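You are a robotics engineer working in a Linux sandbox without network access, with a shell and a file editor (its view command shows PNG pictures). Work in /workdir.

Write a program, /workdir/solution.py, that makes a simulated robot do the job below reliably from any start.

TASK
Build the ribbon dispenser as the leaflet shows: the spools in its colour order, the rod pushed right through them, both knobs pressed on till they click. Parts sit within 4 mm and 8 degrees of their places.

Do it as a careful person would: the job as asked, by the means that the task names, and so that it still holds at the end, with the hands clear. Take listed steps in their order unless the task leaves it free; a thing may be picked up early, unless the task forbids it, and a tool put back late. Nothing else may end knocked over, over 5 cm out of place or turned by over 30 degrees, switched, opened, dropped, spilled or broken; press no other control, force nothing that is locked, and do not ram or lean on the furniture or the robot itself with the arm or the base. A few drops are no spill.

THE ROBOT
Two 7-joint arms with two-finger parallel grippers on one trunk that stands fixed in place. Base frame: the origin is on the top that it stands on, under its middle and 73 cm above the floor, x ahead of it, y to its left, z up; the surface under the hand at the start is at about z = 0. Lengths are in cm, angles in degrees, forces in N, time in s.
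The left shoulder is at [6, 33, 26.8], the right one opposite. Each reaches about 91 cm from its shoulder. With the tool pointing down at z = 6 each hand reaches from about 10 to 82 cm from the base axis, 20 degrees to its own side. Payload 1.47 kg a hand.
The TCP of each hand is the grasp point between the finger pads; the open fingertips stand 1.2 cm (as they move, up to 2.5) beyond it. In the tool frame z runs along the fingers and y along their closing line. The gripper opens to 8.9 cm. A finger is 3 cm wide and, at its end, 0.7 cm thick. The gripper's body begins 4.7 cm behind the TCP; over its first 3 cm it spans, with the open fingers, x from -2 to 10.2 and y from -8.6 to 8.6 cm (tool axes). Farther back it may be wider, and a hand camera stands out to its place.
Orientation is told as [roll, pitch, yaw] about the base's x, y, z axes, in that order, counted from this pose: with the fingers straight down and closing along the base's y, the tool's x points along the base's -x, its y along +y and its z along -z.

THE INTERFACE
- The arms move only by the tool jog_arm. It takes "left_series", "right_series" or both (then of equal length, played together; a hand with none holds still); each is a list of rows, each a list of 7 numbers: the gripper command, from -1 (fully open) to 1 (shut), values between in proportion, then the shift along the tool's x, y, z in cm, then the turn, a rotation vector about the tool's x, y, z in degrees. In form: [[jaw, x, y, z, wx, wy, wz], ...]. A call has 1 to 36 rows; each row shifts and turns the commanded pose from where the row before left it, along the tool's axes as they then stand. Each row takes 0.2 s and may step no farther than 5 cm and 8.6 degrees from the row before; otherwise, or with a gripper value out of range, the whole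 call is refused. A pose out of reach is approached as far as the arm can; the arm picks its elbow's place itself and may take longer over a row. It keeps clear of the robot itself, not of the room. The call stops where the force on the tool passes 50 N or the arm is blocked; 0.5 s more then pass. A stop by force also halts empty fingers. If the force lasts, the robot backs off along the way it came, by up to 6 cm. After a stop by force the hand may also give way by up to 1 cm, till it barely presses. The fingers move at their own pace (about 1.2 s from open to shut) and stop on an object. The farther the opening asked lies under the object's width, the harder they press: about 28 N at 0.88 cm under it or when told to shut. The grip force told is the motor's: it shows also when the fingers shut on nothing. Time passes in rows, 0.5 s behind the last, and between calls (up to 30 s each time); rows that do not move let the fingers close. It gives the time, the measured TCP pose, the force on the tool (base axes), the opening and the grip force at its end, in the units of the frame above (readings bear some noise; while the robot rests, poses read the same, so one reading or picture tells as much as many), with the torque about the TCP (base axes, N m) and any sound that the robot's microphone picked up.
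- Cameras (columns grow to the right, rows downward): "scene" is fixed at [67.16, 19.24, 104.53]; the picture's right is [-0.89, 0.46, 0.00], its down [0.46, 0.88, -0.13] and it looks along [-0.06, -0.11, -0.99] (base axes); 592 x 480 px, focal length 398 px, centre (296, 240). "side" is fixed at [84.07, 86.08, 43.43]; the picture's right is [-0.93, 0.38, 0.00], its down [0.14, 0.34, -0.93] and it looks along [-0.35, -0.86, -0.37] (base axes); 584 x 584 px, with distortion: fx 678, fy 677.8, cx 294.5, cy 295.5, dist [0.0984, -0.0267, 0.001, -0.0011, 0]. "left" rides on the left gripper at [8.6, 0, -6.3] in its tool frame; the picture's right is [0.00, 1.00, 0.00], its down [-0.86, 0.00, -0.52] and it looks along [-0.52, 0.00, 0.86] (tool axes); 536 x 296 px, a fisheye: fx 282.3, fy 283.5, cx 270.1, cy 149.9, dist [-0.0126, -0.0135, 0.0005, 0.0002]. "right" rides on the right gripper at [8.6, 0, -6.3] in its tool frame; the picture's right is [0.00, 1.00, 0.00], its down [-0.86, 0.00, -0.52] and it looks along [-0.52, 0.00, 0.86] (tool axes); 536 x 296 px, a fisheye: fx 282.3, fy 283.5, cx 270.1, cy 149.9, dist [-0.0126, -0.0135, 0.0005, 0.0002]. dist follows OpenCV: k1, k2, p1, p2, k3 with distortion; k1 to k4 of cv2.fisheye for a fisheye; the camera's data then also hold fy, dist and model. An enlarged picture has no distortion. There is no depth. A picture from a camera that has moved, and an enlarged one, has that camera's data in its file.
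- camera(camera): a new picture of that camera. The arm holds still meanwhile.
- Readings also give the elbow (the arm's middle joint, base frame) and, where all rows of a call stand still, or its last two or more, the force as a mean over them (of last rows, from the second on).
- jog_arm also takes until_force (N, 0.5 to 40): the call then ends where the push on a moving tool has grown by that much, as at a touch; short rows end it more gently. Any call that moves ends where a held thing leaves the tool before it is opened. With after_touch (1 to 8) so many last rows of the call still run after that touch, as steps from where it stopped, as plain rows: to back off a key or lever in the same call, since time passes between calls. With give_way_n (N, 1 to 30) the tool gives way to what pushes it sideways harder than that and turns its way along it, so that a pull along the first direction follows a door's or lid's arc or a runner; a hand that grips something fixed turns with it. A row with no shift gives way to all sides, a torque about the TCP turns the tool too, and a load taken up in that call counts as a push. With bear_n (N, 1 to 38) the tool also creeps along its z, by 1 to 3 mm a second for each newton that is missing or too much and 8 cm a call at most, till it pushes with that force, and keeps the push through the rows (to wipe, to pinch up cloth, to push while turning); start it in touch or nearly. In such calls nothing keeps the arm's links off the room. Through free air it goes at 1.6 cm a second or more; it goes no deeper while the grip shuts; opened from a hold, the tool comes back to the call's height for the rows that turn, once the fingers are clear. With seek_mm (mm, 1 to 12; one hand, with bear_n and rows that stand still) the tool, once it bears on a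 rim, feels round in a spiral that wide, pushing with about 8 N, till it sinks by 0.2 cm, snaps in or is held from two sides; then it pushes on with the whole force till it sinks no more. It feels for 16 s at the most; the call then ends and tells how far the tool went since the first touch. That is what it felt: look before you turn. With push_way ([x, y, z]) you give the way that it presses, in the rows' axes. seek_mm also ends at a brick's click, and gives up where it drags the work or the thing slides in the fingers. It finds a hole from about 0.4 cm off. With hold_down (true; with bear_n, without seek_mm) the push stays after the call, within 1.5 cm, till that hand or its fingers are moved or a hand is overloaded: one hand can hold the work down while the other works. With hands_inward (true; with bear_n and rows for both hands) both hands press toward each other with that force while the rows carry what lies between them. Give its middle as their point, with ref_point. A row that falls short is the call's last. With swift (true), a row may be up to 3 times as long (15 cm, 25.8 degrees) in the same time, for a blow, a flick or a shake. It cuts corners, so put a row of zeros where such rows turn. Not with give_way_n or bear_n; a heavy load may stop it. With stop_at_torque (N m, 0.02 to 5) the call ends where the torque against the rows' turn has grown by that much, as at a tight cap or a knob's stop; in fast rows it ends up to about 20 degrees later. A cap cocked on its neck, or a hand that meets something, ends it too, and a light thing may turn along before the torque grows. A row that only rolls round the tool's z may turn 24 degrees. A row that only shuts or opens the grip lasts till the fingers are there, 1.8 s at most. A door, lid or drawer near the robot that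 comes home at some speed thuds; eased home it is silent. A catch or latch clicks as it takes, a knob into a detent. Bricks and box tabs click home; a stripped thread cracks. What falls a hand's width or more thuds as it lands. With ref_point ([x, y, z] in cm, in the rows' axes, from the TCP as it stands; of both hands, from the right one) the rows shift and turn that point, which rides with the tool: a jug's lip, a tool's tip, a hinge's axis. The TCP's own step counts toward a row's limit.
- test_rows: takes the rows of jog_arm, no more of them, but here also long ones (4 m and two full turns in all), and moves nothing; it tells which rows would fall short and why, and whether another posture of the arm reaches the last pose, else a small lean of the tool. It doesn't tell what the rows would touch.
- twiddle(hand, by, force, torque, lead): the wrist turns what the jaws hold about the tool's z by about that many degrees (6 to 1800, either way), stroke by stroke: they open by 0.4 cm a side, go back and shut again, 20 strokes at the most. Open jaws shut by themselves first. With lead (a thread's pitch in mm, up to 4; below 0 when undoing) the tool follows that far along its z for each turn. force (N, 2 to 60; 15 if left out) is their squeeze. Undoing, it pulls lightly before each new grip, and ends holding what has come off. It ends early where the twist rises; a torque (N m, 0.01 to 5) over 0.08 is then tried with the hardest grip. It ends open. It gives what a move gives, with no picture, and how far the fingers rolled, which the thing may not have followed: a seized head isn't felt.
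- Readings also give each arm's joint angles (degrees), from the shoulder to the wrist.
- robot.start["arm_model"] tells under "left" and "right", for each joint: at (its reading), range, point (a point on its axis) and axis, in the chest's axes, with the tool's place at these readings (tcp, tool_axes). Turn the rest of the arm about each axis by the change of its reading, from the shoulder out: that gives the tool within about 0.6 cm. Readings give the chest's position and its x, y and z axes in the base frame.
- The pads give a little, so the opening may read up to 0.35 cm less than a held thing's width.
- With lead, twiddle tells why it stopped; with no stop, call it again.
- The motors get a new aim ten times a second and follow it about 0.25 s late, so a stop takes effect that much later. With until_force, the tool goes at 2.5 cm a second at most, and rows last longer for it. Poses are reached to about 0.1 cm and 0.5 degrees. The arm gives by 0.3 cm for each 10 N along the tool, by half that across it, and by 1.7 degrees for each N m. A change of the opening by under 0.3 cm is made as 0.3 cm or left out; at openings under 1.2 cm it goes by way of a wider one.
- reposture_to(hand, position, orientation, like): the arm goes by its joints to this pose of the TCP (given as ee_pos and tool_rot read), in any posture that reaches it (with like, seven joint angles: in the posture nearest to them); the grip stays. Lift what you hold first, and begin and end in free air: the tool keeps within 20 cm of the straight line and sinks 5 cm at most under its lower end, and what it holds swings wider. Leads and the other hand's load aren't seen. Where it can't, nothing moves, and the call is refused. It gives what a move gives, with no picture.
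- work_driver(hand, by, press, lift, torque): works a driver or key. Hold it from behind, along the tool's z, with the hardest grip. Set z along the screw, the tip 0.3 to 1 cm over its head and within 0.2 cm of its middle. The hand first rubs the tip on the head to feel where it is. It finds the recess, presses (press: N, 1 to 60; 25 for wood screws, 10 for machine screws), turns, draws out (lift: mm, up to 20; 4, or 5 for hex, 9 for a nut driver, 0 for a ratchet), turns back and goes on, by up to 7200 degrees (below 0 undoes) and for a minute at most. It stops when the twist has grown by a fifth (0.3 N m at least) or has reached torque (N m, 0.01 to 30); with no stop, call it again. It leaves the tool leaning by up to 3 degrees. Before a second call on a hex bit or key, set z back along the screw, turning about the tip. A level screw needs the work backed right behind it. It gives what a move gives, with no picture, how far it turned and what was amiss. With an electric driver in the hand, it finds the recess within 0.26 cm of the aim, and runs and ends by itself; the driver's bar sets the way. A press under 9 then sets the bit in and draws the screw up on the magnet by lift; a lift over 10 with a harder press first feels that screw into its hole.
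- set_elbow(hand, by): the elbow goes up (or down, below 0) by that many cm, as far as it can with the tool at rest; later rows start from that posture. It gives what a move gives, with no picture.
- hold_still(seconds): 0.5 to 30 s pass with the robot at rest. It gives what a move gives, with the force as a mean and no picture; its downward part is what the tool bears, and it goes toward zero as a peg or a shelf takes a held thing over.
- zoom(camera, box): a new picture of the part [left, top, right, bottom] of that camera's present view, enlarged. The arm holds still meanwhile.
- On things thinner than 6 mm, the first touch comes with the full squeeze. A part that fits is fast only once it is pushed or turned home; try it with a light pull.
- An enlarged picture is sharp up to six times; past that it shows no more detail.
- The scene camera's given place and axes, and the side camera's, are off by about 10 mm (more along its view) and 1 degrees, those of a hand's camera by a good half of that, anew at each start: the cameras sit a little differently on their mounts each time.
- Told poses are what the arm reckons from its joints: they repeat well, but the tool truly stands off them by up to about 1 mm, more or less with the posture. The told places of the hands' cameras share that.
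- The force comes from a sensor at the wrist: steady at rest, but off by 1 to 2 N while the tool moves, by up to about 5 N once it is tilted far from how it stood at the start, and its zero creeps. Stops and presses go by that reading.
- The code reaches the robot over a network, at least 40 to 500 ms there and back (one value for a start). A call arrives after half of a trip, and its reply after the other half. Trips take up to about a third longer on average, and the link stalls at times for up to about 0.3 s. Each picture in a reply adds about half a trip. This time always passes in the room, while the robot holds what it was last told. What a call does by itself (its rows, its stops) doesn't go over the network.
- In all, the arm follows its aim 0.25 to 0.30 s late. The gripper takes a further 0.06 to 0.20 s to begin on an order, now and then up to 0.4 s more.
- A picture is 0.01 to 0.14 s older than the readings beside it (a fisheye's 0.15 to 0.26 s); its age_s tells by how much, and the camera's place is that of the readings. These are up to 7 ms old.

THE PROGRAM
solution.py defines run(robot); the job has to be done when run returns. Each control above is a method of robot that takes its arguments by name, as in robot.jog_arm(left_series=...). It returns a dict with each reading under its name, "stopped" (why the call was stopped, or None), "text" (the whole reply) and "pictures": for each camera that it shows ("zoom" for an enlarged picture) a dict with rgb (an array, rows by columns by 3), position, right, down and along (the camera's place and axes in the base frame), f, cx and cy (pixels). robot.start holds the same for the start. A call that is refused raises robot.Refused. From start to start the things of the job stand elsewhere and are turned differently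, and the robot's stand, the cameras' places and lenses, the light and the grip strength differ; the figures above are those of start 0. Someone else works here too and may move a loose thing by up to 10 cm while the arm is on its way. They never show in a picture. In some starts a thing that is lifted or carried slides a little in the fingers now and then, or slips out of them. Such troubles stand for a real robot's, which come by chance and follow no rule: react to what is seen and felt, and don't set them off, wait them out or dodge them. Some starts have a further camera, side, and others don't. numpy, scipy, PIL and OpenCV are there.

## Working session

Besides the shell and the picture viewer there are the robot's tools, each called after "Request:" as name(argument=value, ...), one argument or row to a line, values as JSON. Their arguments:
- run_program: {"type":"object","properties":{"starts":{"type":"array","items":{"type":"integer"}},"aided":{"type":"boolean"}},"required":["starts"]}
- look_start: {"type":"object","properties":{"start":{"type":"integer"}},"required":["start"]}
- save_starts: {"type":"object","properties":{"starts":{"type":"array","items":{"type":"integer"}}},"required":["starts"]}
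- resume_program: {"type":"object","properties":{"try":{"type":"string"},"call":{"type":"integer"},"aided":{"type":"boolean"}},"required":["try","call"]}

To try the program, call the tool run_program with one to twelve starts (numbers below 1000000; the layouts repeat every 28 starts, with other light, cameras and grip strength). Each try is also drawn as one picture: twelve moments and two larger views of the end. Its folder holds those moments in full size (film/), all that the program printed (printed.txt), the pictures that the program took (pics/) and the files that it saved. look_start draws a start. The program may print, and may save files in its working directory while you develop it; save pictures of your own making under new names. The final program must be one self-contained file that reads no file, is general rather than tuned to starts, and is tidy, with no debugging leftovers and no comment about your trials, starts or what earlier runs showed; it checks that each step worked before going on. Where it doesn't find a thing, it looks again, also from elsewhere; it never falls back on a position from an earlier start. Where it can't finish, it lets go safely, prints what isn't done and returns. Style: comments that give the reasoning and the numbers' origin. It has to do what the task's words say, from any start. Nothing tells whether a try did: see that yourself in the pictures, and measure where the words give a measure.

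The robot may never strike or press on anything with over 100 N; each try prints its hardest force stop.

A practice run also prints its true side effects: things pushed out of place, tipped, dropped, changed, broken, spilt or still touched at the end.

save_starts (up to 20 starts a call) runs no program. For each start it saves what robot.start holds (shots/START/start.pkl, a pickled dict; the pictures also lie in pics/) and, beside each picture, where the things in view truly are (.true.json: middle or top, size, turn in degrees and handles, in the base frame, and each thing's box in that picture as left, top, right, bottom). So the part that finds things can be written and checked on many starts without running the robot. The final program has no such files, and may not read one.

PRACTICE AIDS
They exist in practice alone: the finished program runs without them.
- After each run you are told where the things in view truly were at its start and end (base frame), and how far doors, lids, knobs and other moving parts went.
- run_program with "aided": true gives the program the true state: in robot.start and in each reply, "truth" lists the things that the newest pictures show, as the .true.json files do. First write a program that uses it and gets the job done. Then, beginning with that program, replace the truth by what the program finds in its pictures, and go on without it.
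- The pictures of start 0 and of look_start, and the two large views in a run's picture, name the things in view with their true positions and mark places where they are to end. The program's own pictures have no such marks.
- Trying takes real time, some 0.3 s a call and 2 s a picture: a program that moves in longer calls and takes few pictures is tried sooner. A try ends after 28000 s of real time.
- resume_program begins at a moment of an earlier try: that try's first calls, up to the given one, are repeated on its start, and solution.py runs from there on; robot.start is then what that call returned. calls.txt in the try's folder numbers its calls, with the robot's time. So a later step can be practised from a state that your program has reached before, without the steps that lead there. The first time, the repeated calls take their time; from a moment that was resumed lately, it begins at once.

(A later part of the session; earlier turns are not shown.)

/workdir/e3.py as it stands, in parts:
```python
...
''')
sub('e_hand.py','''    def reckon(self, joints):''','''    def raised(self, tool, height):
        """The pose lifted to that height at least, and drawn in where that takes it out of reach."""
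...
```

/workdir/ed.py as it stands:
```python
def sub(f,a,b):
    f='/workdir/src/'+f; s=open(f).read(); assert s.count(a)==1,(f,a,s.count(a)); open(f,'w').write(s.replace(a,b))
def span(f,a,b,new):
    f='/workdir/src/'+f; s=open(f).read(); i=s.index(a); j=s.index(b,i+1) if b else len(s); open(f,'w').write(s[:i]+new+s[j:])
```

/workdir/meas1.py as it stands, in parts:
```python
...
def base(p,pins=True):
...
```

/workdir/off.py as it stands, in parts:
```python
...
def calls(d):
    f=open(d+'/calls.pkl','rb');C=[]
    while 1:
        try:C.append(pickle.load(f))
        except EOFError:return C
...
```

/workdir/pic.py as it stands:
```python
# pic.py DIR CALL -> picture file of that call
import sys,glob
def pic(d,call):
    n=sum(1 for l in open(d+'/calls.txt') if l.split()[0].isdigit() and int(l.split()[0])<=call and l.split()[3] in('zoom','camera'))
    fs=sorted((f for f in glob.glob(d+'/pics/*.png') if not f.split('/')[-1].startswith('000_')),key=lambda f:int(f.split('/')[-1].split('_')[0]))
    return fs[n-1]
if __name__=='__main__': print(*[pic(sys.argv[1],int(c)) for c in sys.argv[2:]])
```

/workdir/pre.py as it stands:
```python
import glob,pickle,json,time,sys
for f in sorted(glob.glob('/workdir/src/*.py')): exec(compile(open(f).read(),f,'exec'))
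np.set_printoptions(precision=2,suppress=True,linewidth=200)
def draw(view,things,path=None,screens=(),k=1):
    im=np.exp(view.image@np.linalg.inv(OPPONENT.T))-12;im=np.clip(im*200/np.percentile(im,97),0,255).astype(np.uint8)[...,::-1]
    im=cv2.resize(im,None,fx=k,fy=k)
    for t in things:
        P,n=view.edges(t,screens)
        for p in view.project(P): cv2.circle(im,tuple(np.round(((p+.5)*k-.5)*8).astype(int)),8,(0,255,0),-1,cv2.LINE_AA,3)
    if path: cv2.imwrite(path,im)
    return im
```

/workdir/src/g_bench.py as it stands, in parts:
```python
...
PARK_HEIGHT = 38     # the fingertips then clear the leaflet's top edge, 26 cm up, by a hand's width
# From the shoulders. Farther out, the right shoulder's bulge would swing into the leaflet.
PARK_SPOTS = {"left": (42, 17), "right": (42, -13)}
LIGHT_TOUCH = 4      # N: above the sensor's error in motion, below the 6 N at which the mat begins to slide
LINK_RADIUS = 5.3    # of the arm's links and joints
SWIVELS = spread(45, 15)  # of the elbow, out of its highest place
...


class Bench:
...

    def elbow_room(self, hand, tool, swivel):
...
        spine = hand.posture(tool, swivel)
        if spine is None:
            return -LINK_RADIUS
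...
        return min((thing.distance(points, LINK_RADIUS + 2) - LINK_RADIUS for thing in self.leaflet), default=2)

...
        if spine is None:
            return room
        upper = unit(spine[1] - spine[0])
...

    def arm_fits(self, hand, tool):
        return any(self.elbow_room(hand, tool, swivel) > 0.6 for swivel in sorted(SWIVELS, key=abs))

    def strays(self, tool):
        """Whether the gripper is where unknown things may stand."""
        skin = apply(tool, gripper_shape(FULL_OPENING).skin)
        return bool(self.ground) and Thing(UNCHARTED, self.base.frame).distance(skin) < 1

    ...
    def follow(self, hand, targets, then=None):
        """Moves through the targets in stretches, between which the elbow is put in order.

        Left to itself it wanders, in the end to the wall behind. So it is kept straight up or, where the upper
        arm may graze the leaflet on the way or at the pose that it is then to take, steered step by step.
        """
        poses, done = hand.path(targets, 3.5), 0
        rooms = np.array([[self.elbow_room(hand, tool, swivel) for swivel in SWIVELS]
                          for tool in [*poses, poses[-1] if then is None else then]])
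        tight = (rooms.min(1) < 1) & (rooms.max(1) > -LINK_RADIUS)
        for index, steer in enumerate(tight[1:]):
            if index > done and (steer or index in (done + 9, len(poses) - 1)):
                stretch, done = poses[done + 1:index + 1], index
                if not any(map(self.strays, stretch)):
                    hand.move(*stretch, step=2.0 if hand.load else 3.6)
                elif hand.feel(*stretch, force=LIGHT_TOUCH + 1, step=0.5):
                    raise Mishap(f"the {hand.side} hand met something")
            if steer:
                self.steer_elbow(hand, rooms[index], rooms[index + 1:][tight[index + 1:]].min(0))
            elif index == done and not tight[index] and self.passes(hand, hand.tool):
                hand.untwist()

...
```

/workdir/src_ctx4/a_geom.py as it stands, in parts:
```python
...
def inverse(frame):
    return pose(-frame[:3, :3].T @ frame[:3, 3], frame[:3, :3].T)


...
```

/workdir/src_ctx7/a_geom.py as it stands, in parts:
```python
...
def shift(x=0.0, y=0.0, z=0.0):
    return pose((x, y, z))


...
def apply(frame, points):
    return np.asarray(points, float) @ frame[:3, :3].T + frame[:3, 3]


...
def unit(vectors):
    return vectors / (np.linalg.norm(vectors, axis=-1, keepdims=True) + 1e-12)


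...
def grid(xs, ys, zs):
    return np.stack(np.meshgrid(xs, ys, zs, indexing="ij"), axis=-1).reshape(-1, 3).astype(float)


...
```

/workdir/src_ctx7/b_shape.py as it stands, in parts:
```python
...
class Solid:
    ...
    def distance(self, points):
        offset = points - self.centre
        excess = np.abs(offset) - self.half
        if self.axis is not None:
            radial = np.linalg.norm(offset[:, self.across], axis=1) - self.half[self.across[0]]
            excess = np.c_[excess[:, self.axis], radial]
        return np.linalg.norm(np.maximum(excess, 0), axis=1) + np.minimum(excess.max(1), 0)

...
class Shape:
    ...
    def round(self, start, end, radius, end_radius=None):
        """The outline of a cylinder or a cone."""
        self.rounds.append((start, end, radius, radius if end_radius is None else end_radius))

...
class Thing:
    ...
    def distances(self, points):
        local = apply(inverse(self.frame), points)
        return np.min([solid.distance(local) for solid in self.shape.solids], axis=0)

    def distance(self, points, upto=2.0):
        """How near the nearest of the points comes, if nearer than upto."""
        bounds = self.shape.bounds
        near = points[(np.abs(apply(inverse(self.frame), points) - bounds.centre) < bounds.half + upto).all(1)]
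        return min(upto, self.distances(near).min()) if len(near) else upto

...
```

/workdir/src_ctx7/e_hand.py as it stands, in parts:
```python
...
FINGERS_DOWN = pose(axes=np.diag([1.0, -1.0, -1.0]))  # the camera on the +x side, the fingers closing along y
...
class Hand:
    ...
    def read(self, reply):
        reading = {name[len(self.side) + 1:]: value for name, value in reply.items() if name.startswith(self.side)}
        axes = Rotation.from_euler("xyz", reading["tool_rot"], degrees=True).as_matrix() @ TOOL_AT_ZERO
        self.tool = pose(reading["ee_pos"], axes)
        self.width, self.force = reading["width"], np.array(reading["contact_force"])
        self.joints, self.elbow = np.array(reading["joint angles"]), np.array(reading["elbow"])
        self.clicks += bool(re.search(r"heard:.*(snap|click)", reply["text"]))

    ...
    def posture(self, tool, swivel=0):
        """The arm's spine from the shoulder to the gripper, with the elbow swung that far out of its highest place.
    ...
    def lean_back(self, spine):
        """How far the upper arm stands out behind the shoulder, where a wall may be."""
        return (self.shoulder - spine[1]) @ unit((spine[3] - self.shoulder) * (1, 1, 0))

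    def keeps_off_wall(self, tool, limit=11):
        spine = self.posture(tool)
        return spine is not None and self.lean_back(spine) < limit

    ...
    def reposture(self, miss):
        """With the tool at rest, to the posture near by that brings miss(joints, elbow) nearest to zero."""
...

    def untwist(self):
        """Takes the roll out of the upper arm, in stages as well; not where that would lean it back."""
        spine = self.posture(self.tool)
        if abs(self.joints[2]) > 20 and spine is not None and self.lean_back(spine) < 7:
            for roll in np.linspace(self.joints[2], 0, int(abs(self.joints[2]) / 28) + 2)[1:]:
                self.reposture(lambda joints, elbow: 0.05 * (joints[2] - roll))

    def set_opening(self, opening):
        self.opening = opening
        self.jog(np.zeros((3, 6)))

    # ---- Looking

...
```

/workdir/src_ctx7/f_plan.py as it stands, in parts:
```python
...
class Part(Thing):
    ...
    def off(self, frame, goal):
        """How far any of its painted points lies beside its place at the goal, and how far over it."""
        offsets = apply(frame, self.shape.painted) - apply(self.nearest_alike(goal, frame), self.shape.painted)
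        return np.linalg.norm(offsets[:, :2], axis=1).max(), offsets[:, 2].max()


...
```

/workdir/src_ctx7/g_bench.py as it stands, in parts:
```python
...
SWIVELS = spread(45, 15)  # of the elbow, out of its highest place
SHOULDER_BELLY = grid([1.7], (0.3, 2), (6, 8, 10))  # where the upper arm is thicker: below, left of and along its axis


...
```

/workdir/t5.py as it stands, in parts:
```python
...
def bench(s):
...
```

```bash
cd /workdir; cat off.py devlog.py flt.sh; diff <(sed -n '/def elbow_room/,/def strays/p' src_ctx6/g_bench.py | head -20) <(sed -n '/def elbow_room/,/def strays/p' src/g_bench.py)
```

```text
exec(open('/workdir/pre.py').read())
def log(*a): print(*a)
def loadpic(j):
    p=json.load(open(j)); p['rgb']=np.ascontiguousarray(cv2.imread(j[:-4]+'png')[...,::-1]); return p
def scene_of(d,group=0):
    js=sorted(glob.glob(d+'/pics/*.json'),key=lambda j:int(j.split('/')[-1].split('_')[0])); js=[j for j in js if 'true' not in j]
    whole=loadpic([j for j in js if 'scene' in j][1]); groups=[];last=-9
    for j in js:
        if 'zoom' in j and json.load(open(j))['position']==whole['position']:
            n=int(j.split('/')[-1].split('_')[0])
            if n>last+1: groups.append([])
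            groups[-1].append(j);last=n
    return whole,[loadpic(j) for j in groups[group]]
def true_base(s):
    T=json.load(open(f'/workdir/shots/{s%28}/pics/000_scene.true.json'))['things']
    bar=[t for t in T if 'bar' in t['name']][0]
    return shift(*bar['centre'][:2],3.3)@turn(Z,bar['yaw']-90)@shift(-18.93),T
import ast
sys.path.insert(0,"/workdir")
from pic import pic
def calls(d):
    f=open(d+'/calls.pkl','rb');C=[]
    while 1:
        try:C.append(pickle.load(f))
        except EOFError:return C
def calib(d,side):
    l=[l for l in open(d+'/log.txt') if l.startswith('calib '+side)][0]
    v=np.array(ast.literal_eval(l[l.index('['):l.index(']')+1]));h=float(l.split('] ')[1].split()[0])
    return v[:6],shift(v[6],v[7],h)@turn(Z,v[8])
def hand_view(d,call):
    "the View of a hand picture of a logged run"
    p=loadpic(pic(d,call)[:-3]+'json'); r=[r for n,_,_,r in calls(d) if n==call-1][0]
    side=min(('left','right'),key=lambda s:np.linalg.norm(np.subtract(r[s+'_ee_pos'],p['position'])))
    ms=[]
    for n,name,k,q in calls(d):
        if name=='hold_still' and len(ms)<12:
            try: pp=json.load(open(pic(d,n+1)[:-3]+'json'))
            except: continue
            if np.linalg.norm(np.subtract(q[side+'_ee_pos'],pp['position']))<12:
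                ms.append(inverse(pose(q[side+'_ee_pos'],Rotation.from_euler('xyz',q[side+'_tool_rot'],degrees=True).as_matrix()@TOOL_AT_ZERO))@told_camera(pp))
    told=ms[0]@nudge(np.mean([difference(ms[0],m) for m in ms],axis=0))
    tool=pose(r[side+'_ee_pos'],(told_camera(p)@inverse(told))[:3,:3]); m,B=calib(d,side)
    v=View(p,tool@told@nudge(m),tool,[Thing(finger_screen(round(r[side+'_width'],1)),tool)]); v.base=B; v.side=side
    return v
def tool_of(q,side): return pose(q[side+'_ee_pos'],Rotation.from_euler('xyz',q[side+'_tool_rot'],degrees=True).as_matrix()@TOOL_AT_ZERO)
def exact_view(d,call):
    "needs shots/<start>"
    st=pickle.load(open('/workdir/shots/%s/start.pkl'%d.split('start')[-1],'rb'))
    p=loadpic(pic(d,call)[:-3]+'json'); r=[r for n,_,_,r in calls(d) if n==call-1][0]
    side=min(('left','right'),key=lambda s:np.linalg.norm(np.subtract(r[s+'_ee_pos'],p['position'])))
    told=inverse(tool_of(st,side))@told_camera(json.load(open(pic(d,1 if side=='left' else 2)[:-3]+'json')))
    tool=pose(r[side+'_ee_pos'],(told_camera(p)@inverse(told))[:3,:3]); m,B=calib(d,side)
    v=View(p,tool@told@nudge(m),tool,[Thing(finger_screen(round(r[side+'_width'],1)),tool)]); v.base=B; v.side=side; return v
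def zoom_calls(d): return [int(l.split()[0]) for l in open(d+'/calls.txt') if l.split()[0].isdigit() and l.split()[3]=='zoom']
def states(d):
    f=open(d+'/views.pkl','rb');C={}
    while 1:
        try: n,side,s=pickle.load(f); C[n]=(side,s)
        except EOFError:return C
class FakeRobot:
    def __init__(s,n): s.start=pickle.load(open(f'/workdir/shots/{n%28}/start.pkl','rb')); s.n=0
    def camera(s,camera): return s.start
def restore(b,s):
    b.base.frame=s['base']; b.ground=[Thing(MAT,s['base']),Thing(TABLE,s['base'])]; b.scene_fix=s.get('scene_fix'); b.scene_cam=s.get('scene_cam')
    b.leaflet=[Thing((LEAFLET,LEAFLET_FOOT)[i%2],f) for i,f in enumerate(s['leaflet'])]
    b.holders=[Thing([RACK,PLATE_STAND,ROD_RESTS][i].shape,f) for i,f in s['holders']]
    b.parts=parts_in_order(list(RIBBONS))
    for p,x in zip(b.parts,s['parts']): p.frame,p.home,p.done=x
    for h,x in zip(b.hands,s['hands']):
        h.__dict__.update(x); h.load=x['load'] and Thing([SPOOL,PLATE,ROD,BAR,KNOB][x['load'][0]],x['load'][1])
def at(d,call):
    "builder, hand, view at a look of a logged run"
    side,s=states(d)[call]; b=Builder(FakeRobot(int(d.split('start')[-1]))); restore(b,s)
    h=b.hands[side=='right']; p=loadpic(pic(d,call)[:-3]+'json')
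    return b,h,View(p,h.tool@h.mount,h.tool,[Thing(finger_screen(round(h.width,1)),h.tool)],h.grey)
import pickle, time, traceback
np.set_printoptions(suppress=True, precision=2, linewidth=250)
_LOG = open('log.txt', 'w')
def log(*a):
    print(*[round(float(x), 2) if isinstance(x, (float, np.floating)) else 'STOP' if 'changed by as much' in str(x) else str(x).replace('np.float64', '').replace('array', '') for x in a], file=_LOG, flush=True)
class Spy:
    def __init__(s, robot):
        s.r = robot; s.start = robot.start; s.Refused = robot.Refused; s.n = 0; s.truth = None; s.t = 0; s.pics = 0; s.wall = {}; s.f = open('calls.pkl', 'wb'); s.t0 = time.time()
    def __getattr__(s, name):
        f = getattr(s.r, name)
        def call(**k):
            t0 = time.time(); r = f(**k); s.n += 1; s.t = r.get('t', s.t)
            s.wall[name] = s.wall.get(name, 0) + time.time() - t0
            if r.get('truth'): s.truth = r['truth']
            if r.get('pictures'): s.pics += 1
            else:
                pickle.dump((s.n, name, k, {a: b for a, b in r.items() if a not in ('pictures', 'truth')}), s.f); s.f.flush()
                extra = [l for l in r['text'].split('\n') if l.strip() and not any(l.startswith(p) for p in ('t:', 'left_', 'right_', 'chest', 'truth', 'left joints allow', 'right joints allow', 'hardest press', 'stops so far')) and 'changed by as much' not in l]
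                if extra: log('   #%d' % s.n, name, ' / '.join(extra)[:300])
            return r
        return call
def save_view(view, things, name, screens=()):
    im = np.exp(view.image @ np.linalg.inv(OPPONENT.T)) - 12
    im = np.ascontiguousarray(np.clip(im * 200 / np.percentile(im, 97), 0, 255).astype(np.uint8)[..., ::-1])
    for t in things:
        P, n = view.edges(t, screens)
        for p in view.project(P): cv2.circle(im, tuple(np.round(p * 8).astype(int)), 8, (0, 255, 0), -1, cv2.LINE_AA, 3)
    cv2.imwrite(name + '.jpg', im)
_B = []
_init0 = Builder.__init__
def _init(self, robot):
    _init0(self, robot); _B.append(self)
Builder.__init__ = _init
_VF = open('views.pkl', 'wb')
def dump_state(b):
    return dict(base=b.base.frame, leaflet=[t.frame for t in b.leaflet], scene_cam=b.first_view and b.first_view.camera, away=[h.side for h in b.away],
                holders=[([RACK.shape, PLATE_STAND.shape, ROD_RESTS.shape].index(h.shape), h.frame) for h in b.holders],
                parts=[(p.frame, p.home, p.done) for p in b.parts],
                hands=[dict(base=h.base, mount=h.mount, told_mount=h.told_mount, grey=h.grey, opening=h.opening, tool=h.tool, width=h.width,
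                            load=h.load and ([SPOOL, PLATE, ROD, BAR, KNOB].index(h.load.shape), h.load.frame)) for h in b.hands])
_look0 = Hand.look
def _look(self, points=None):
    v = _look0(self, points)
    pickle.dump((self.robot.n, self.side, dump_state(_B[0])), _VF); _VF.flush()
    return v
Hand.look = _look
#!/bin/bash
# flt.sh LOG FROM TO
sed -n "/$2/,/$3/p" $1/log.txt | grep -v "hardest\|repostured\|   press\|eased\|plan\| grip\| at \| colours" | sed 's/\(\.[0-9][0-9]\)[0-9]*/\1/g; s/  */ /g' | cut -c1-140
6,7c6,10
<         spine = np.linspace(spine[:-1], spine[1:], 20).reshape(-1, 3)
<         return min((thing.distance(spine, LINK_RADIUS + 2) - LINK_RADIUS for thing in self.leaflet), default=2)
---
>         upper = unit(spine[1] - spine[0])
>         left = unit(np.cross(Z, upper))
>         belly = SHOULDER_BELLY @ [np.cross(left, upper), left, upper] + spine[0]
>         points = np.vstack([belly, *np.linspace(spine[:-1], spine[1:], 20)])
>         return min((thing.distance(points, LINK_RADIUS + 2) - LINK_RADIUS for thing in self.leaflet), default=2)
12,20c15
<     def passes(self, hand, tool):
<         if hand.load:  # with room for it to slide down in the fingers
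<             skin = apply(tool @ hand.load.frame, hand.load.shape.skin) - Z
<             if min(thing.distance(skin) for thing in self.ground + self.things()) < 0.7:
<                 return False
<         return (hand.keeps_off_wall(tool, 13) and self.room(tool, max(hand.width, hand.opening)) > 1.0
<                 and self.arm_fits(hand, tool))
< 
<     def route(self, hand, target):
---
>     def strays(self, tool):
```

```bash
cd /workdir; python3 - <<'P'
from ed import *
sub('g_bench.py','''SHOULDER_BELLY = grid([1.7], (0.3, 2), (6, 8, 10))  # where the upper arm is thicker: below, left of and along its axis
''','''# The upper arm's root is thicker and bulges towards the trunk: balls, by their offset, their place along it and radius.
ARM_ROOT = np.array([(4, 0, 6.75), (4, 2.5, 6.75), (4, 5, 6.75), (2.2, 7.5, 6.75), (0.5, 10, 6.75), (0.2, 12.5, 6)])
''')
span('g_bench.py','    def elbow_room(','    def strays(','''    def elbow_room(self, hand, tool, swivel):
        """How near the arm's links come to the leaflet, the one tall thing on the bench; 2 cm are ample."""
        spine = hand.posture(tool, swivel)
        if spine is None:
            return -LINK_RADIUS
        points = np.vstack(np.linspace(spine[:-1], spine[1:], 20))
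        return min((thing.distance(points, LINK_RADIUS + 2) - LINK_RADIUS for thing in self.leaflet), default=2)

    def arm_room(self, hand, tool, swivel):
        """The same with the arm's root, which may be within a few mm of the leaflet's corner all the time."""
        spine, room = hand.posture(tool, swivel), self.elbow_room(hand, tool, swivel)
        if spine is None:
            return room
        upper = unit(spine[1] - spine[0])
        inward = unit(np.cross(Z, upper)) * np.sign(hand.shoulder[1] * hand.lean_back(spine))
        balls = spine[0] + ARM_ROOT[:, :2] @ [inward, upper]
        return min([room, *[(thing.distances(balls) - ARM_ROOT[:, 2]).min() for thing in self.leaflet]])

    def arm_fits(self, hand, tool):
        return any(self.elbow_room(hand, tool, swivel) > 0.6 for swivel in sorted(SWIVELS, key=abs))

''')
P
cat > t26.py <<'P'
# leaflet corner vs shoulders and root room at park azimuths; scene camera positions
exec(open('t5.py').read().split("if __name__")[0])
import pickle
out={}
for s in range(28):
    b=bench(s); out[s]=b.leaflet[0].frame if b.leaflet else None
    cam=b.robot.start['pictures']['scene']['position']
    row=[]
    for h in b.hands:
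        r=[b.arm_room(h,shift(h.shoulder[0]+42,h.shoulder[1]+np.sign(h.shoulder[1])*a,38)@FINGERS_DOWN,0) for a in (17,13,9,5,0)]
        j=b.robot.start[h.side+'_joint angles']
        row.append((np.round(r,1).tolist() if min(r)<2 else '-', [round(x) for x in j[:3]]))
    print(s,np.round(cam).tolist(),np.round(apply(inverse(b.base.frame),cam)).tolist(),row,flush=True)
pickle.dump(out,open('leaflets.pkl','wb'))
P
python3 t26.py; grep -B3 -A1 leant runs/023_start1024/log.txt | cut -c1-220
```

```text
== orange spool 0 call 104 t 182.3
 off orange spool 38.69 -0.8
plan orange spool left 6.1 (([ 0.03, -0.  ,  0.  ]), (98.46149994491628)) (([ 0.,  0., -0.]), (140.70944191839197)) 11410 2
   #107 reposture_to the right upper arm leant on something, up to 6 N
  repostured right [  7.   -4.9 -27.4  96.9  -2.1  87.3 -20.1] [-20.3  -4.4  -1.7  97.    0.   87.2 -21.9] [  8.78 -34.2   56.4 ]Traceback (most recent call last):
  File "/workdir/t26.py", line 2, in <module>
    exec(open('t5.py').read().split("if __name__")[0])
    ~~~~^^^^^^^^^^^^^^^^^^^^^^^^^^^^^^^^^^^^^^^^^^^^^^
  File "<string>", line 2
    exec(open('t4.py').read().split("
                                    ^
SyntaxError: unterminated string literal (detected at line 2)
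```

```bash
cd /workdir; sed -i '2s/.*/exec(open("t5.py").read().split("\\nif __name")[0])/' t26.py; python3 t26.py
```

```text
0 [67.0, 19.0, 105.0] [26.0, 11.0, 101.0] [('-', [59, -44, -43]), ('-', [27, 2, 8])]
1 [59.0, -10.0, 103.0] [18.0, -8.0, 100.0] [('-', [53, -33, -19]), ([0.6, 0.8, 1.1, 1.4, 1.8], [63, -25, -25])]
2 [85.0, 2.0, 99.0] [44.0, 4.0, 95.0] [('-', [39, -17, -15]), ('-', [48, -18, -11])]
3 [63.0, 2.0, 106.0] [25.0, 9.0, 103.0] [('-', [36, -12, 3]), ('-', [60, -36, -42])]
4 [76.0, -29.0, 97.0] [35.0, -27.0, 93.0] [([0.2, 0.5, 0.7, 1.1, 1.5], [38, -20, -15]), ('-', [59, -22, -20])]
5 [42.0, -4.0, 102.0] [0.0, -12.0, 98.0] [('-', [64, -42, -35]), ('-', [38, -8, 4])]
6 [74.0, 0.0, 103.0] [32.0, 2.0, 99.0] [([1.1, 1.2, 1.4, 1.6, 2.0], [38, -23, -17]), ('-', [82, -27, -50])]
7 [75.0, -21.0, 100.0] [34.0, -19.0, 96.0] [('-', [76, -32, -48]), ([1.3, 1.4, 1.5, 1.7, 2.0], [41, -7, -11])]
8 [79.0, 13.0, 100.0] [38.0, 15.0, 97.0] [('-', [36, -25, -16]), ('-', [82, -26, -49])]
9 [85.0, 32.0, 130.0] [44.0, 34.0, 127.0] [([-0.2, 0.0, 0.2, 0.5, 0.9], [61, -31, -24]), ('-', [47, -8, -18])]
10 [80.0, -8.0, 100.0] [30.0, -10.0, 97.0] [('-', [35, -11, 4]), ('-', [62, -28, -37])]
11 [76.0, -15.0, 103.0] [35.0, -13.0, 100.0] [('-', [39, -17, -15]), ('-', [54, -23, -18])]
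12 [88.0, -12.0, 98.0] [46.0, -10.0, 95.0] [([1.9, 2.0, 2.0, 2.0, 2.0], [63, -28, -24]), ('-', [48, -17, -10])]
13 [71.0, 15.0, 103.0] [30.0, 17.0, 100.0] [('-', [38, -22, -16]), ([-1.2, -1.0, -0.8, -0.6, -0.2], [55, -10, -25])]
14 [78.0, -16.0, 101.0] [37.0, -14.0, 98.0] [([1.1, 1.4, 1.7, 2.0, 2.0], [80, -47, -48]), ('-', [46, -15, -8])]
15 [68.0, 14.0, 102.0] [27.0, 26.0, 99.0] [('-', [39, -14, -14]), ([1.7, 2.0, 2.0, 2.0, 2.0], [76, -39, -44])]
16 [88.0, -6.0, 134.0] [47.0, -4.0, 131.0] [('-', [63, -35, -25]), ([0.5, 0.7, 0.9, 1.2, 1.6], [30, -5, 0])]
17 [64.0, -45.0, 111.0] [-8.0, -25.0, 107.0] [('-', [44, -14, -6]), ('-', [57, -32, -45])]
18 [70.0, 7.0, 104.0] [29.0, 9.0, 101.0] [('-', [37, -24, -16]), ([-1.1, -1.0, -0.9, -0.7, -0.4], [53, -10, -24])]
19 [101.0, 12.0, 131.0] [60.0, 14.0, 127.0] [([0.3, 0.5, 0.8, 1.1, 1.5], [62, -29, -24]), ('-', [82, -28, -50])]
20 [77.0, 11.0, 100.0] [36.0, 13.0, 97.0] [('-', [38, -22, -16]), ('-', [52, -22, -16])]
21 [80.0, 15.0, 100.0] [39.0, 17.0, 97.0] [('-', [77, -26, -57]), ([1.8, 2.0, 2.0, 2.0, 2.0], [81, -28, -49])]
22 [71.0, -4.0, 102.0] [30.0, -12.0, 99.0] [('-', [54, -43, -47]), ('-', [37, -8, 4])]
23 [69.0, -14.0, 102.0] [28.0, -12.0, 99.0] [([1.2, 1.5, 1.8, 2.0, 2.0], [75, -30, -51]), ('-', [82, -26, -51])]
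24 [64.0, 1.0, 103.0] [23.0, 3.0, 100.0] [('-', [62, -28, -24]), ([0.6, 0.8, 1.1, 1.5, 1.9], [83, -22, -52])]
25 [72.0, -24.0, 100.0] [31.0, -22.0, 97.0] [('-', [80, -45, -48]), ([1.0, 1.3, 1.6, 2.0, 2.0], [44, -15, -6])]
26 [74.0, 23.0, 137.0] [47.0, 16.0, 133.0] [('-', [36, -11, 3]), ('-', [60, -40, -34])]
27 [84.0, -0.0, 98.0] [43.0, 12.0, 95.0] [('-', [44, -18, -7]), ('-', [80, -34, -48])]
```

```bash
cd /workdir; python3 - <<'P'
from ed import *
sub('g_bench.py','''# From the shoulders. Farther out, the right shoulder's bulge would swing into the leaflet.
PARK_SPOTS = {"left": (42, 17), "right": (42, -13)}
''','''PARK_SPOTS = {"left": (42, 17), "right": (42, -17)}  # from the shoulders
''')
sub('g_bench.py','''        rooms = np.array([[self.elbow_room(hand, tool, swivel) for swivel in SWIVELS]
                          for tool in [*poses, poses[-1] if then is None else then]])
        tight = (rooms.min(1) < 1) & (rooms.max(1) > -LINK_RADIUS)
''','''        tools = [*poses, poses[-1] if then is None else then]
        rooms = np.array([[self.arm_room(hand, tool, swivel) for swivel in SWIVELS] for tool in tools])
        tight = (rooms.min(1) < 1) & [hand.keeps_off_wall(tool, -6) for tool in tools]  # an upright arm can't swivel
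''')
span('e_hand.py','    def untwist(','    def set_opening(','''    def untwist(self):
        """Takes the roll out of the upper arm, in stages as well; not where that would lean it back.

        With the hand out to the side some roll is left in, lest the arm's bulging root turn to the front.
        """
        spine, goal = self.posture(self.tool), np.clip(self.joints[0] + self.joints[2], -20, 0)
        twist = abs(self.joints[2] - goal)
        if twist > 20 and spine is not None and self.lean_back(spine) < 7:
            for roll in np.linspace(self.joints[2], goal, int(twist / 28) + 2)[1:]:
                self.reposture(lambda joints, elbow: 0.05 * (joints[2] - roll))

''')
P
grep -n -B14 -A8 MISHAP runs/025_start1102/log.txt | cut -c1-200; echo; grep -n -B22 -A8 MISHAP runs/025_start1010/log.txt | grep -v repostured | cut -c1-200
```

```text
105-measure teal spool 0.91 [ 52.5  -22.65   4.87] [-0.03  0.02  0.02 -0.03  0.    0.  ]
106- off teal spool 0.04 0.02
107-== blue spool 0 call 196 t 362.9
108- off blue spool 37.82 -0.78
109-plan blue spool left 5.23 (([ 0.1,  0.1, -0. ]), (-15.32597238121096)) (([ 0.,  0., -0.]), (5.386938760342304)) 14712 3
110-measure blue spool 0.86 [38.09 14.63  4.06] [ 0.03  0.   -0.01  0.01  0.    0.05]
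111- at False [ 0.   -0.08 -0.02 -0.    0.16 -0.13] [-0.1 -0.7 -0.2]
112- grip 4.96 [-0.1 -0.6 -0.4]
113-  repostured left [ 27.8  25.7  20.5 101.1 -10.8  55.    7.7] [ 45.5  24.2   0.  101.4  -0.1  54.1   0.7] [17.78 21.02 51.42]
114- load 0.17 [-0.01 -0.    0.    0.   -0.39 -0.01] 4.91
115- slid 0.7 [ 0.   -0.05 -0.24 -0.01 12.71 -0.03]
116- base 0.76 127 [ 0.01  0.01 -0.  ] 0.77 [ 0.01  0.74 -0.  ]
117-   #216 jog_arm left hand out of reach, approached as far as the arm can: row 3 (row 3: the arm is stretched; short by 0.2 cm and 4.0 degrees)
118-   #217 jog_arm left hand out of reach, approached as far as the arm can: row 1 (row 1: the arm is stretched; short by 0.2 cm and 3.0 degrees)
119:MISHAP the left arm fell short: held back or out of reach 217
120- load 0.69 [ 0.03  0.   -0.   -0.    0.36 -0.01] 4.91
121- base 0.0 0 [-0.  0.  0.] 0.0 [-0.  0.  0.]
122- hover [ 0.05 -0.03 -0.02  0.21  0.06  0.08]
123- down True 0.5 [-0.06 -0.02 -0.5   0.21  0.06  0.08] [ 0.  -0.6 -0.1]
124-   press [38.04 14.7   5.71] [ 2.2 -0.9  1.4]
125-   press [38.02 14.69  5.71] [ 0.8 -1.8  6.1]
126-   press [38.02 14.69  5.71] [ 1.4 -1.2  8. ]
127-   eased [38.   14.7   5.72] [ 0.4 -1.   0.1]

204- inspect orange spool 0.84 342 ((0.01716469018960976), (-0.010137098451910465))
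205- inspect yellow spool 0.83 458 ((0.11106499742336198), (-0.006051710956380241))
206- inspect green spool 0.84 590 ((0.04069803400370361), (0.0048702373796043474))
207- inspect teal spool 0.88 701 ((0.06720902060172837), (0.013461811293472792))
208- inspect blue spool 0.88 697 ((0.03290605475608397), (-0.0011279731473736732))
209- inspect purple spool 0.83 611 ((0.19895164771243473), (0.006779241365490574))
210- inspect pink spool 0.84 458 ((0.03988896790493362), (0.01133528245006099))
211- inspect white spool 0.73 344 ((0.029109670736992475), (-0.006020839970072078))
212- inspect black spool 0.84 283 ((0.13818784682765353), (0.04042796200266219))
213- inspect first end plate 0.82 148 ((0.01986606462973674), (0.018254362787051726))
214- inspect second end plate 0.79 148 ((0.055849139971435785), (-0.05662100226293454))
215-== rod 0 call 389 t 654.5
216- off rod 13.0 -1.7
217-plan rod left 5.06 (([ 0.02, -5.  ,  0.  ]), (-66.99161528353135)) (([-0., -0.,  0.]), (-60.03789746747134)) 1458 14
218-measure rod 0.79 [54.04 10.65  3.09] [ 0.08 -0.28 -0.   -0.02  0.    0.14]
219- at False [-0.07 -0.05  0.04  0.2  -0.12 -0.11] [ 0.4 -0.3  0. ]
220- grip 1.82 [-0.2 -0.4 -0.1]
222- load 0.74 [-0.03 -0.05 -0.    0.    0.   -0.04] 1.75
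224- tip 0.76 [0.02 0.02 0.01] 0.64 [-0.08 -0.15  0.09]
225- push True [[-0.03, 26.64, 0.01], [-0.13, -1.26, 0.05]] [ 0.4  0.7 -0.1]
226:MISHAP the rod is stuck 422
227-== rod 1 call 426 t 722.2
228-examine rod 0.71 [ 0.33 39.96 -1.94 -4.09 -0.02 -0.54]
229-   colours [([4.2 , 0.81, 0.29]), ([4.04, 0.82, 0.29]), ([4.28, 0.59, 0.26])]
230- off rod 26.93 -3.48
231-plan rod left 5.43 (([-4.09,  0.03,  0.  ]), (-101.58017904039993)) (([-0., -0.,  0.]), (-60.03789746747134)) 720 9
232-measure rod 0.88 [41.17 38.    1.35] [-0.04  0.05  0.   -0.01  0.01 -0.19]
233- at False [ 0.01 -0.03 -0.    0.07 -0.    0.24] [ 0.1  0.  -0.1]
234- grip 1.75 [ 0.1 -0.4  0.1]
235- load 0.71 [ 0.03 -0.04 -0.    0.    0.   -0.  ] 1.75
236- push True [[0.02, 26.93, 0.11], [0.03, -0.97, 0.12]] [-0.1 -1.9 -0.4]
237:MISHAP the rod is stuck 450
238-== rod 2 call 454 t 769.2
239-examine rod 0.74 [ 0.36 40.65 -1.99 -4.13 -0.   -0.11]
240-   colours [([4.12, 0.78, 0.31]), ([3.98, 0.79, 0.29]), ([4.23, 0.56, 0.26])]
241- off rod 27.62 -3.53
242-plan rod left 5.45 (([-4.13, -0.  ,  0.  ]), (-102.22274636548613)) (([-0., -0.,  0.]), (-60.03789746747134)) 720 9
243-measure rod 0.91 [41.21 38.66  1.3 ] [-0.02  0.03  0.    0.01  0.03 -0.38]
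244- at False [-0.   -0.01  0.01  0.17  0.29  0.08] [-0.1 -0.3  0.1]
245- grip 1.75 [ 0.1 -0.3 -0.1]
```

```bash
cd /workdir; sed -n 127,160p runs/025_start1102/log.txt | cut -c1-200; echo; sed -n 245,275p runs/025_start1010/log.txt | cut -c1-200; python3 - <<'P'
exec(open('/workdir/off.py').read())
for n,name,k,r in calls('runs/025_start1010'):
    if 417<=n<=427 or 446<=n<=455 or 474<=n<=490:
        rows=k.get('left_series'); 
        print(n,name,len(rows) if rows else '',np.round(np.sum(rows,0)[1:],2) if rows else '',{a:b for a,b in k.items() if 'series' not in a and a in('until_force',)},r['left_ee_pos'],r['left_tool_rot'],r['left_contact_force'],r['left_ft_torque'],(r['stopped'] or '')[:110])
        print('      ',[l for l in r['text'].split('\n') if 'hardest' in l])
P
```

```text
   eased [38.   14.7   5.72] [ 0.4 -1.   0.1]
 load 0.62 [-0.04  0.02 -0.    0.    0.13 -0.  ] 4.91
 slid 0.73 [-0.   -0.02 -0.1  -0.   -1.41 -0.  ]
 pressed 0.6
 load 0.7 [ 0.04 -0.    0.   -0.   -0.28  0.  ] 4.91
 slid 0.8 [ 0.   -0.   -0.24 -0.   -9.15  0.  ]
 base 0.0 0 [-0.  0.  0.] 0.0 [-0.  0.  0.]
 hover [ 0.05 -0.06  0.04 -0.02  0.1  -0.12]
 down True -0.02 [ 0.1   0.    0.02 -0.01  0.1  -0.02] [ 0.3 -1.2  0.1]
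== blue spool 1 call 244 t 441.6
examine blue spool 0.88 [16.17 35.45  0.67  0.06  0.11 -0.  ]
   colours [([ 4.34, -0.16, -0.58]), ([ 4.45, -0.16, -0.58]), ([ 4.8 , -0.08, -0.43])]
 off blue spool 37.89 -0.83
plan blue spool left 5.21 (([ 0.04,  0.04, -0.  ]), (-15.295784137713355)) (([ 0.,  0., -0.]), (5.3786794994572915)) 14751 3
measure blue spool 0.86 [38.05 14.69  4.02] [ 0.04 -0.02 -0.    0.01  0.    0.04]
 at False [-0.08  0.    0.    0.2   0.17  0.03] [ 0.2 -1.1 -0.6]
 grip 4.91 [ 0.6 -1.2 -0.3]
 load 0.85 [-0.02 -0.03  0.   -0.   -0.1  -0.01] 4.91
 base 0.76 124 [ 0.01  0.01 -0.  ] 0.76 [ 0.01  0.01 -0.  ]
 hover [-0.03 -0.01 -0.01 -0.3  -0.07 -0.08]
 down True 0.01 [ 0.02 -0.03 -0.01 -0.3  -0.07 -0.08] [-0.5 -0.7 -0.2]
measure blue spool 0.89 [ 50.86 -20.97   4.87] [-0.02 -0.01  0.05  0.1   0.    0.16]
 off blue spool 0.03 0.02
== purple spool 0 call 277 t 497.3
 off purple spool 42.13 -0.86
plan purple spool right 17.62 (([-26.64, -32.47,   0.  ]), (-45.44514762104029)) (([-29.65, -29.75,   0.  ]), (-63.256298982527255)) 1535 163
  repostured left [  6.8  -4.7 -27.2  96.4  -2.1  87.7 -20. ] [-11.3  -4.3 -10.1  96.6  -0.8  87.5 -21. ] [ 8.7  34.49 56.41]
  repostured right [ 18.3  59.8 -22.8  65.5 -23.7  30.3  75.8] [  6.2  58.1  -2.   63.2 -48.7  36.7  86.6] [ 33.49 -30.19  37.79]
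measure purple spool 0.82 [ 88.14 -35.36   3.99] [ 0.   -0.01  0.01 -0.    0.    0.02]
 at False [-0.04 -0.    0.    0.19 -0.06  0.03] [-0.7 -0.6  0.1]
 grip 5.0 [-0.6 -0.4  0.4]
 load 0.74 [ 0.05 -0.03 -0.    0.1   0.2  -0.11] 5.0
 base 0.84 292 [ 0.01  0.01 -0.  ] 0.84 [ 0.01  0.01 -0.  ]
 hover [ 0.01 -0.02 -0.03 -0.17 -0.04  0.19]

 grip 1.75 [ 0.1 -0.3 -0.1]
 load 0.75 [ 0.03 -0.05 -0.    0.    0.   -0.02] 1.75
  repostured right [39.3 46.8 13.3 60.3 -3.4 91.5 21.9] [46.  46.3  1.4 60.   4.5 91.7 17.9] [ 23.2  -15.11  43.19]
 tip 0.75 [ 0.03  0.08 -0.01] 0.64 [ 0.18 -0.02  1.21]
 push False [[0.0, 21.07, 0.07], [-0.01, -6.83, 0.16]] [-0.1  0.1 -0.3]
 load 0.72 [ 0.07 -0.02  0.    0.   -0.   -0.01] 1.75
 push False [[-0.06, 12.98, 0.13], [-0.07, -14.92, 0.23]] [ 0.3 -0.2 -0.6]
 load 0.74 [-0.01  0.   -0.    0.    0.    0.07] 1.75
 push False [[-0.09, 5.22, 0.18], [-0.09, -22.68, 0.23]] [ 0.   0.2 -0.3]
 load 0.8 [ 0.01  0.   -0.   -0.    0.   -0.03] 1.75
 push False [[-0.01, 0.89, 0.06], [0.05, -27.01, 0.05]] [ 0.2 -0.3 -0.2]
 push False [[-0.01, -0.14, 0.05], [0.11, -28.04, 0.04]] [0.9 2.3 0.3]
 off rod 0.28 0.12
 base 0.59 670 [-0.02  0.01 -0.07] 0.72 [-0.01  0.11 -0.06]
 inspect rod 0.79 86 ((0.13345201801315149), (-0.06104404833488264))
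== guide bar 0 call 522 t 886.0
 off guide bar 13.85 -2.5
plan guide bar right 6.81 (([-0.01,  0.01,  0.  ]), (57.29393917857104)) (([-0.,  0.,  0.]), (49.35991312691783)) 8 2
  repostured left [ 15.4  -5.  -35.2  96.4  -2.8  87.9 -19.6] [  6.2  -4.6 -26.8  96.3  -2.   87.9 -20.4] [ 8.61 35.09 56.4 ]
  repostured left [  6.2  -4.6 -26.8  96.3  -2.   87.9 -20.4] [-19.7  -4.   -2.3  96.4  -0.1  87.9 -22. ] [ 8.91 34.3  56.4 ]
measure guide bar 0.93 [59.99 -1.96  1.59] [-0.    0.05  0.    0.08 -0.02  0.25]
 at False [ 0.   -0.01  0.08  0.22 -0.07  0.32] [-0.3 -0.1 -0.2]
 grip 1.58 [-0.8  0.1  0.6]
 load 0.9 [-0.05 -0.01 -0.    0.    2.08  0.09] 1.58
 base 0.6 196 [ 0.04  0.01 -0.  ] 0.6 [ 0.04  0.01 -0.  ]
 hover [ 0.03  0.01 -0.02 -0.02  0.15 -0.02]
 down True 0.1 [ 0.05  0.03 -0.09 -0.02  0.15 -0.02] [-0.3  0.   0.8]
measure guide bar 0.89 [46.22 -1.82  4.11] [-0.    0.07  0.02  0.11  0.   -0.2 ]
 off guide bar 0.08 0.04
 top -0.02 [-0.5 -0.3  1.1]
   press [46.21 -1.9   7.  ] [0.1 1.2 2.4]
418 jog_arm   {} [41.19, 42.07, 6.67] [-0.1, -0.3, 89.8] [-0.1, -0.1, -0.4] [0.08, -0.04, 0.0] 
       []
419 jog_arm   {} [41.19, 42.07, 6.67] [-0.1, -0.3, 89.8] [0.0, -0.2, -0.4] [0.08, -0.02, 0.0] 
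       []
420 jog_arm   {} [41.19, 42.07, 6.67] [-0.1, -0.3, 89.8] [0.0, -0.2, -0.5] [0.08, -0.02, 0.0] 
       []
421 jog_arm 36 [ 6.79  0.02 -0.05 -0.04 -0.13 -0.19] {'until_force': 4.0} [41.12, 39.59, 6.7] [-0.1, -0.3, 89.8] [0.4, 0.7, -0.1] [0.03, 0.02, 0.03] stopped in row 16 (left hand): the force on the tool changed by as much as was asked; the commanded pose now l
       []
422 jog_arm 7 [-2.53 -0.    0.02  0.   -0.    0.  ] {'until_force': 9} [41.13, 40.05, 6.71] [-0.1, 0.0, 89.6] [0.1, 1.3, -0.1] [0.03, 0.0, 0.0] stopped in row 4 (left hand): the force on the tool changed by as much as was asked; the commanded pose now li
       []
423 jog_arm 6 [-2.08 -0.    0.01  0.    0.    0.  ] {'until_force': 9} [41.13, 40.21, 6.64] [0.1, 0.1, 89.6] [0.1, 1.1, -0.2] [0.05, 0.0, 0.0] stopped in row 3 (left hand): the force on the tool changed by as much as was asked; the commanded pose now li
       []
424 jog_arm 23 [-0.01 -0.01  6.64 -0.    0.    0.  ] {'until_force': 4} [41.14, 39.98, 3.05] [0.1, -0.3, 89.7] [0.5, -2.7, 0.5] [-0.08, 0.01, 0.07] stopped in row 15 (left hand): the force on the tool changed by as much as was asked; the commanded pose now l
       []
425 jog_arm 3 [0. 0. 0. 0. 0. 0.] {} [41.16, 40.18, 3.02] [0.1, -0.3, 89.9] [0.2, -0.4, 0.0] [0.07, 0.03, 0.0] 
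       []
426 jog_arm 5 [-0.13 -0.01 -4.98 -0.    0.   -0.13] {} [41.1, 40.28, 8.02] [0.1, -0.3, 89.9] [0.0, -0.3, -0.3] [0.04, -0.01, 0.0] 
       []
427 jog_arm 9 [ 18.49   0.08 -14.45   0.08   0.22   1.37] {} [40.9, 21.73, 22.46] [-0.1, 0.0, 88.9] [0.2, 0.0, -0.2] [0.02, 0.03, 0.0] 
       []
446 jog_arm 3 [0. 0. 0. 0. 0. 0.] {} [41.2, 40.01, 3.04] [-0.1, 4.1, 89.5] [0.1, -0.4, 0.1] [0.05, -0.01, 0.03] 
       []
447 hold_still   {} [41.2, 40.0, 3.04] [-0.1, 4.1, 89.5] [0.0, -0.6, 0.0] [0.08, -0.02, 0.03] 
       []
449 jog_arm 36 [ 3.68  0.04 -3.89 -0.05 -6.94 -0.58] {'until_force': 4.0} [41.18, 39.76, 6.89] [-0.1, -2.8, 90.0] [-0.1, -1.9, -0.4] [0.07, -0.02, 0.0] stopped in row 22 (left hand): the force on the tool changed by as much as was asked; the commanded pose now l
       []
450 jog_arm 6 [-2.24 -0.    0.11  0.   -0.    0.  ] {'until_force': 9} [41.25, 40.19, 6.85] [-0.1, -2.5, 89.7] [-0.1, 2.3, 0.0] [0.02, 0.0, -0.04] stopped in row 4 (left hand): the force on the tool changed by as much as was asked; the commanded pose now li
       []
451 jog_arm 5 [-1.82 -0.    0.09  0.   -0.    0.  ] {'until_force': 9} [41.2, 40.39, 6.77] [0.2, -2.8, 89.9] [-0.2, 0.0, -0.4] [0.05, -0.03, -0.01] stopped in row 4 (left hand): the force on the tool changed by as much as was asked; the commanded pose now li
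       []
452 jog_arm 23 [ 0.33 -0.02  6.76 -0.   -0.    0.  ] {'until_force': 4} [41.13, 40.42, 3.06] [0.0, -3.0, 90.1] [-0.1, -0.1, 1.6] [-0.05, -0.03, -0.02] stopped in row 15 (left hand): the force on the tool changed by as much as was asked; the commanded pose now l
       []
453 jog_arm 3 [0. 0. 0. 0. 0. 0.] {} [41.2, 40.48, 3.07] [0.0, -3.0, 90.1] [-0.1, -0.3, 0.2] [0.05, -0.01, -0.01] 
       []
454 jog_arm 6 [-0.04 -0.05 -5.    0.   -0.   -0.  ] {} [41.27, 40.26, 8.01] [0.0, -3.0, 90.0] [-0.2, -0.3, -0.2] [0.03, -0.04, -0.01] 
       []
455 jog_arm 9 [ 19.89   0.02 -16.72   0.02   2.45   0.95] {} [41.16, 19.83, 24.09] [-0.1, -0.4, 89.1] [-0.2, -0.2, -0.1] [0.03, -0.03, -0.01] 
       []
474 jog_arm 3 [0. 0. 0. 0. 0. 0.] {} [41.24, 40.7, 3.0] [-0.2, 4.4, 89.7] [0.1, -0.3, -0.1] [0.06, -0.01, 0.01] 
       []
475 jog_arm 5 [ 0.19 -0.01 -2.49  0.    0.   -0.  ] {'until_force': 12} [41.27, 40.69, 5.54] [-0.2, 4.3, 89.7] [0.1, -0.2, -1.0] [0.09, 0.01, 0.01] 
       []
476 jog_arm 5 [-2.26  0.04 -1.31 -0.14 -4.   -0.27] {} [41.23, 43.01, 6.73] [0.1, 0.2, 90.0] [0.2, -0.4, -0.5] [0.11, 0.02, 0.0] 
       []
477 jog_arm 4 [1.   0.01 0.02 0.03 0.03 0.01] {} [41.23, 41.99, 6.77] [0.1, 0.2, 90.0] [0.0, -0.2, -0.7] [0.09, 0.0, 0.0] 
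       []
478 hold_still   {} [41.22, 41.99, 6.75] [0.1, 0.2, 90.0] [0.0, -0.3, -0.7] [0.11, 0.0, 0.0] 
       []
480 jog_arm 1 [-0.05  0.05  0.03  0.03  0.03  0.03] {} [41.09, 42.08, 6.72] [0.1, 0.2, 90.0] [0.2, -0.1, -0.5] [0.07, 0.02, -0.01] 
       []
481 jog_arm   {} [41.1, 42.09, 6.74] [0.1, 0.2, 90.0] [0.2, 0.0, -0.4] [0.06, 0.02, -0.01] 
       []
482 jog_arm   {} [41.11, 42.08, 6.73] [0.1, 0.2, 90.0] [0.3, -0.2, -0.6] [0.08, 0.04, -0.01] 
       []
483 jog_arm   {} [41.13, 42.0, 6.7] [0.1, 0.2, 90.0] [0.3, 0.0, -0.5] [0.06, 0.03, -0.01] 
       []
484 reposture_to   {} [41.11, 42.05, 6.7] [0.1, 0.2, 90.0] [0.1, -0.1, -0.3] [0.06, 0.01, -0.01] 
       []
485 jog_arm   {} [41.13, 42.02, 6.7] [0.1, 0.2, 90.0] [0.1, 0.0, -0.5] [0.06, 0.01, 0.0] 
       []
486 jog_arm   {} [41.13, 42.02, 6.7] [0.1, 0.2, 90.0] [0.1, -0.2, -0.4] [0.08, 0.0, 0.0] 
       []
487 hold_still   {} [41.13, 42.02, 6.7] [0.1, 0.2, 90.0] [0.1, -0.2, -0.5] [0.09, 0.01, -0.01] 
       []
489 jog_arm   {} [41.12, 42.05, 6.7] [0.1, 0.2, 90.0] [0.2, 0.0, -0.5] [0.05, 0.03, -0.01] 
       []
490 jog_arm   {} [41.12, 42.05, 6.7] [0.1, 0.2, 90.0] [0.2, -0.1, -0.4] [0.06, 0.01, 0.0] 
       []
```

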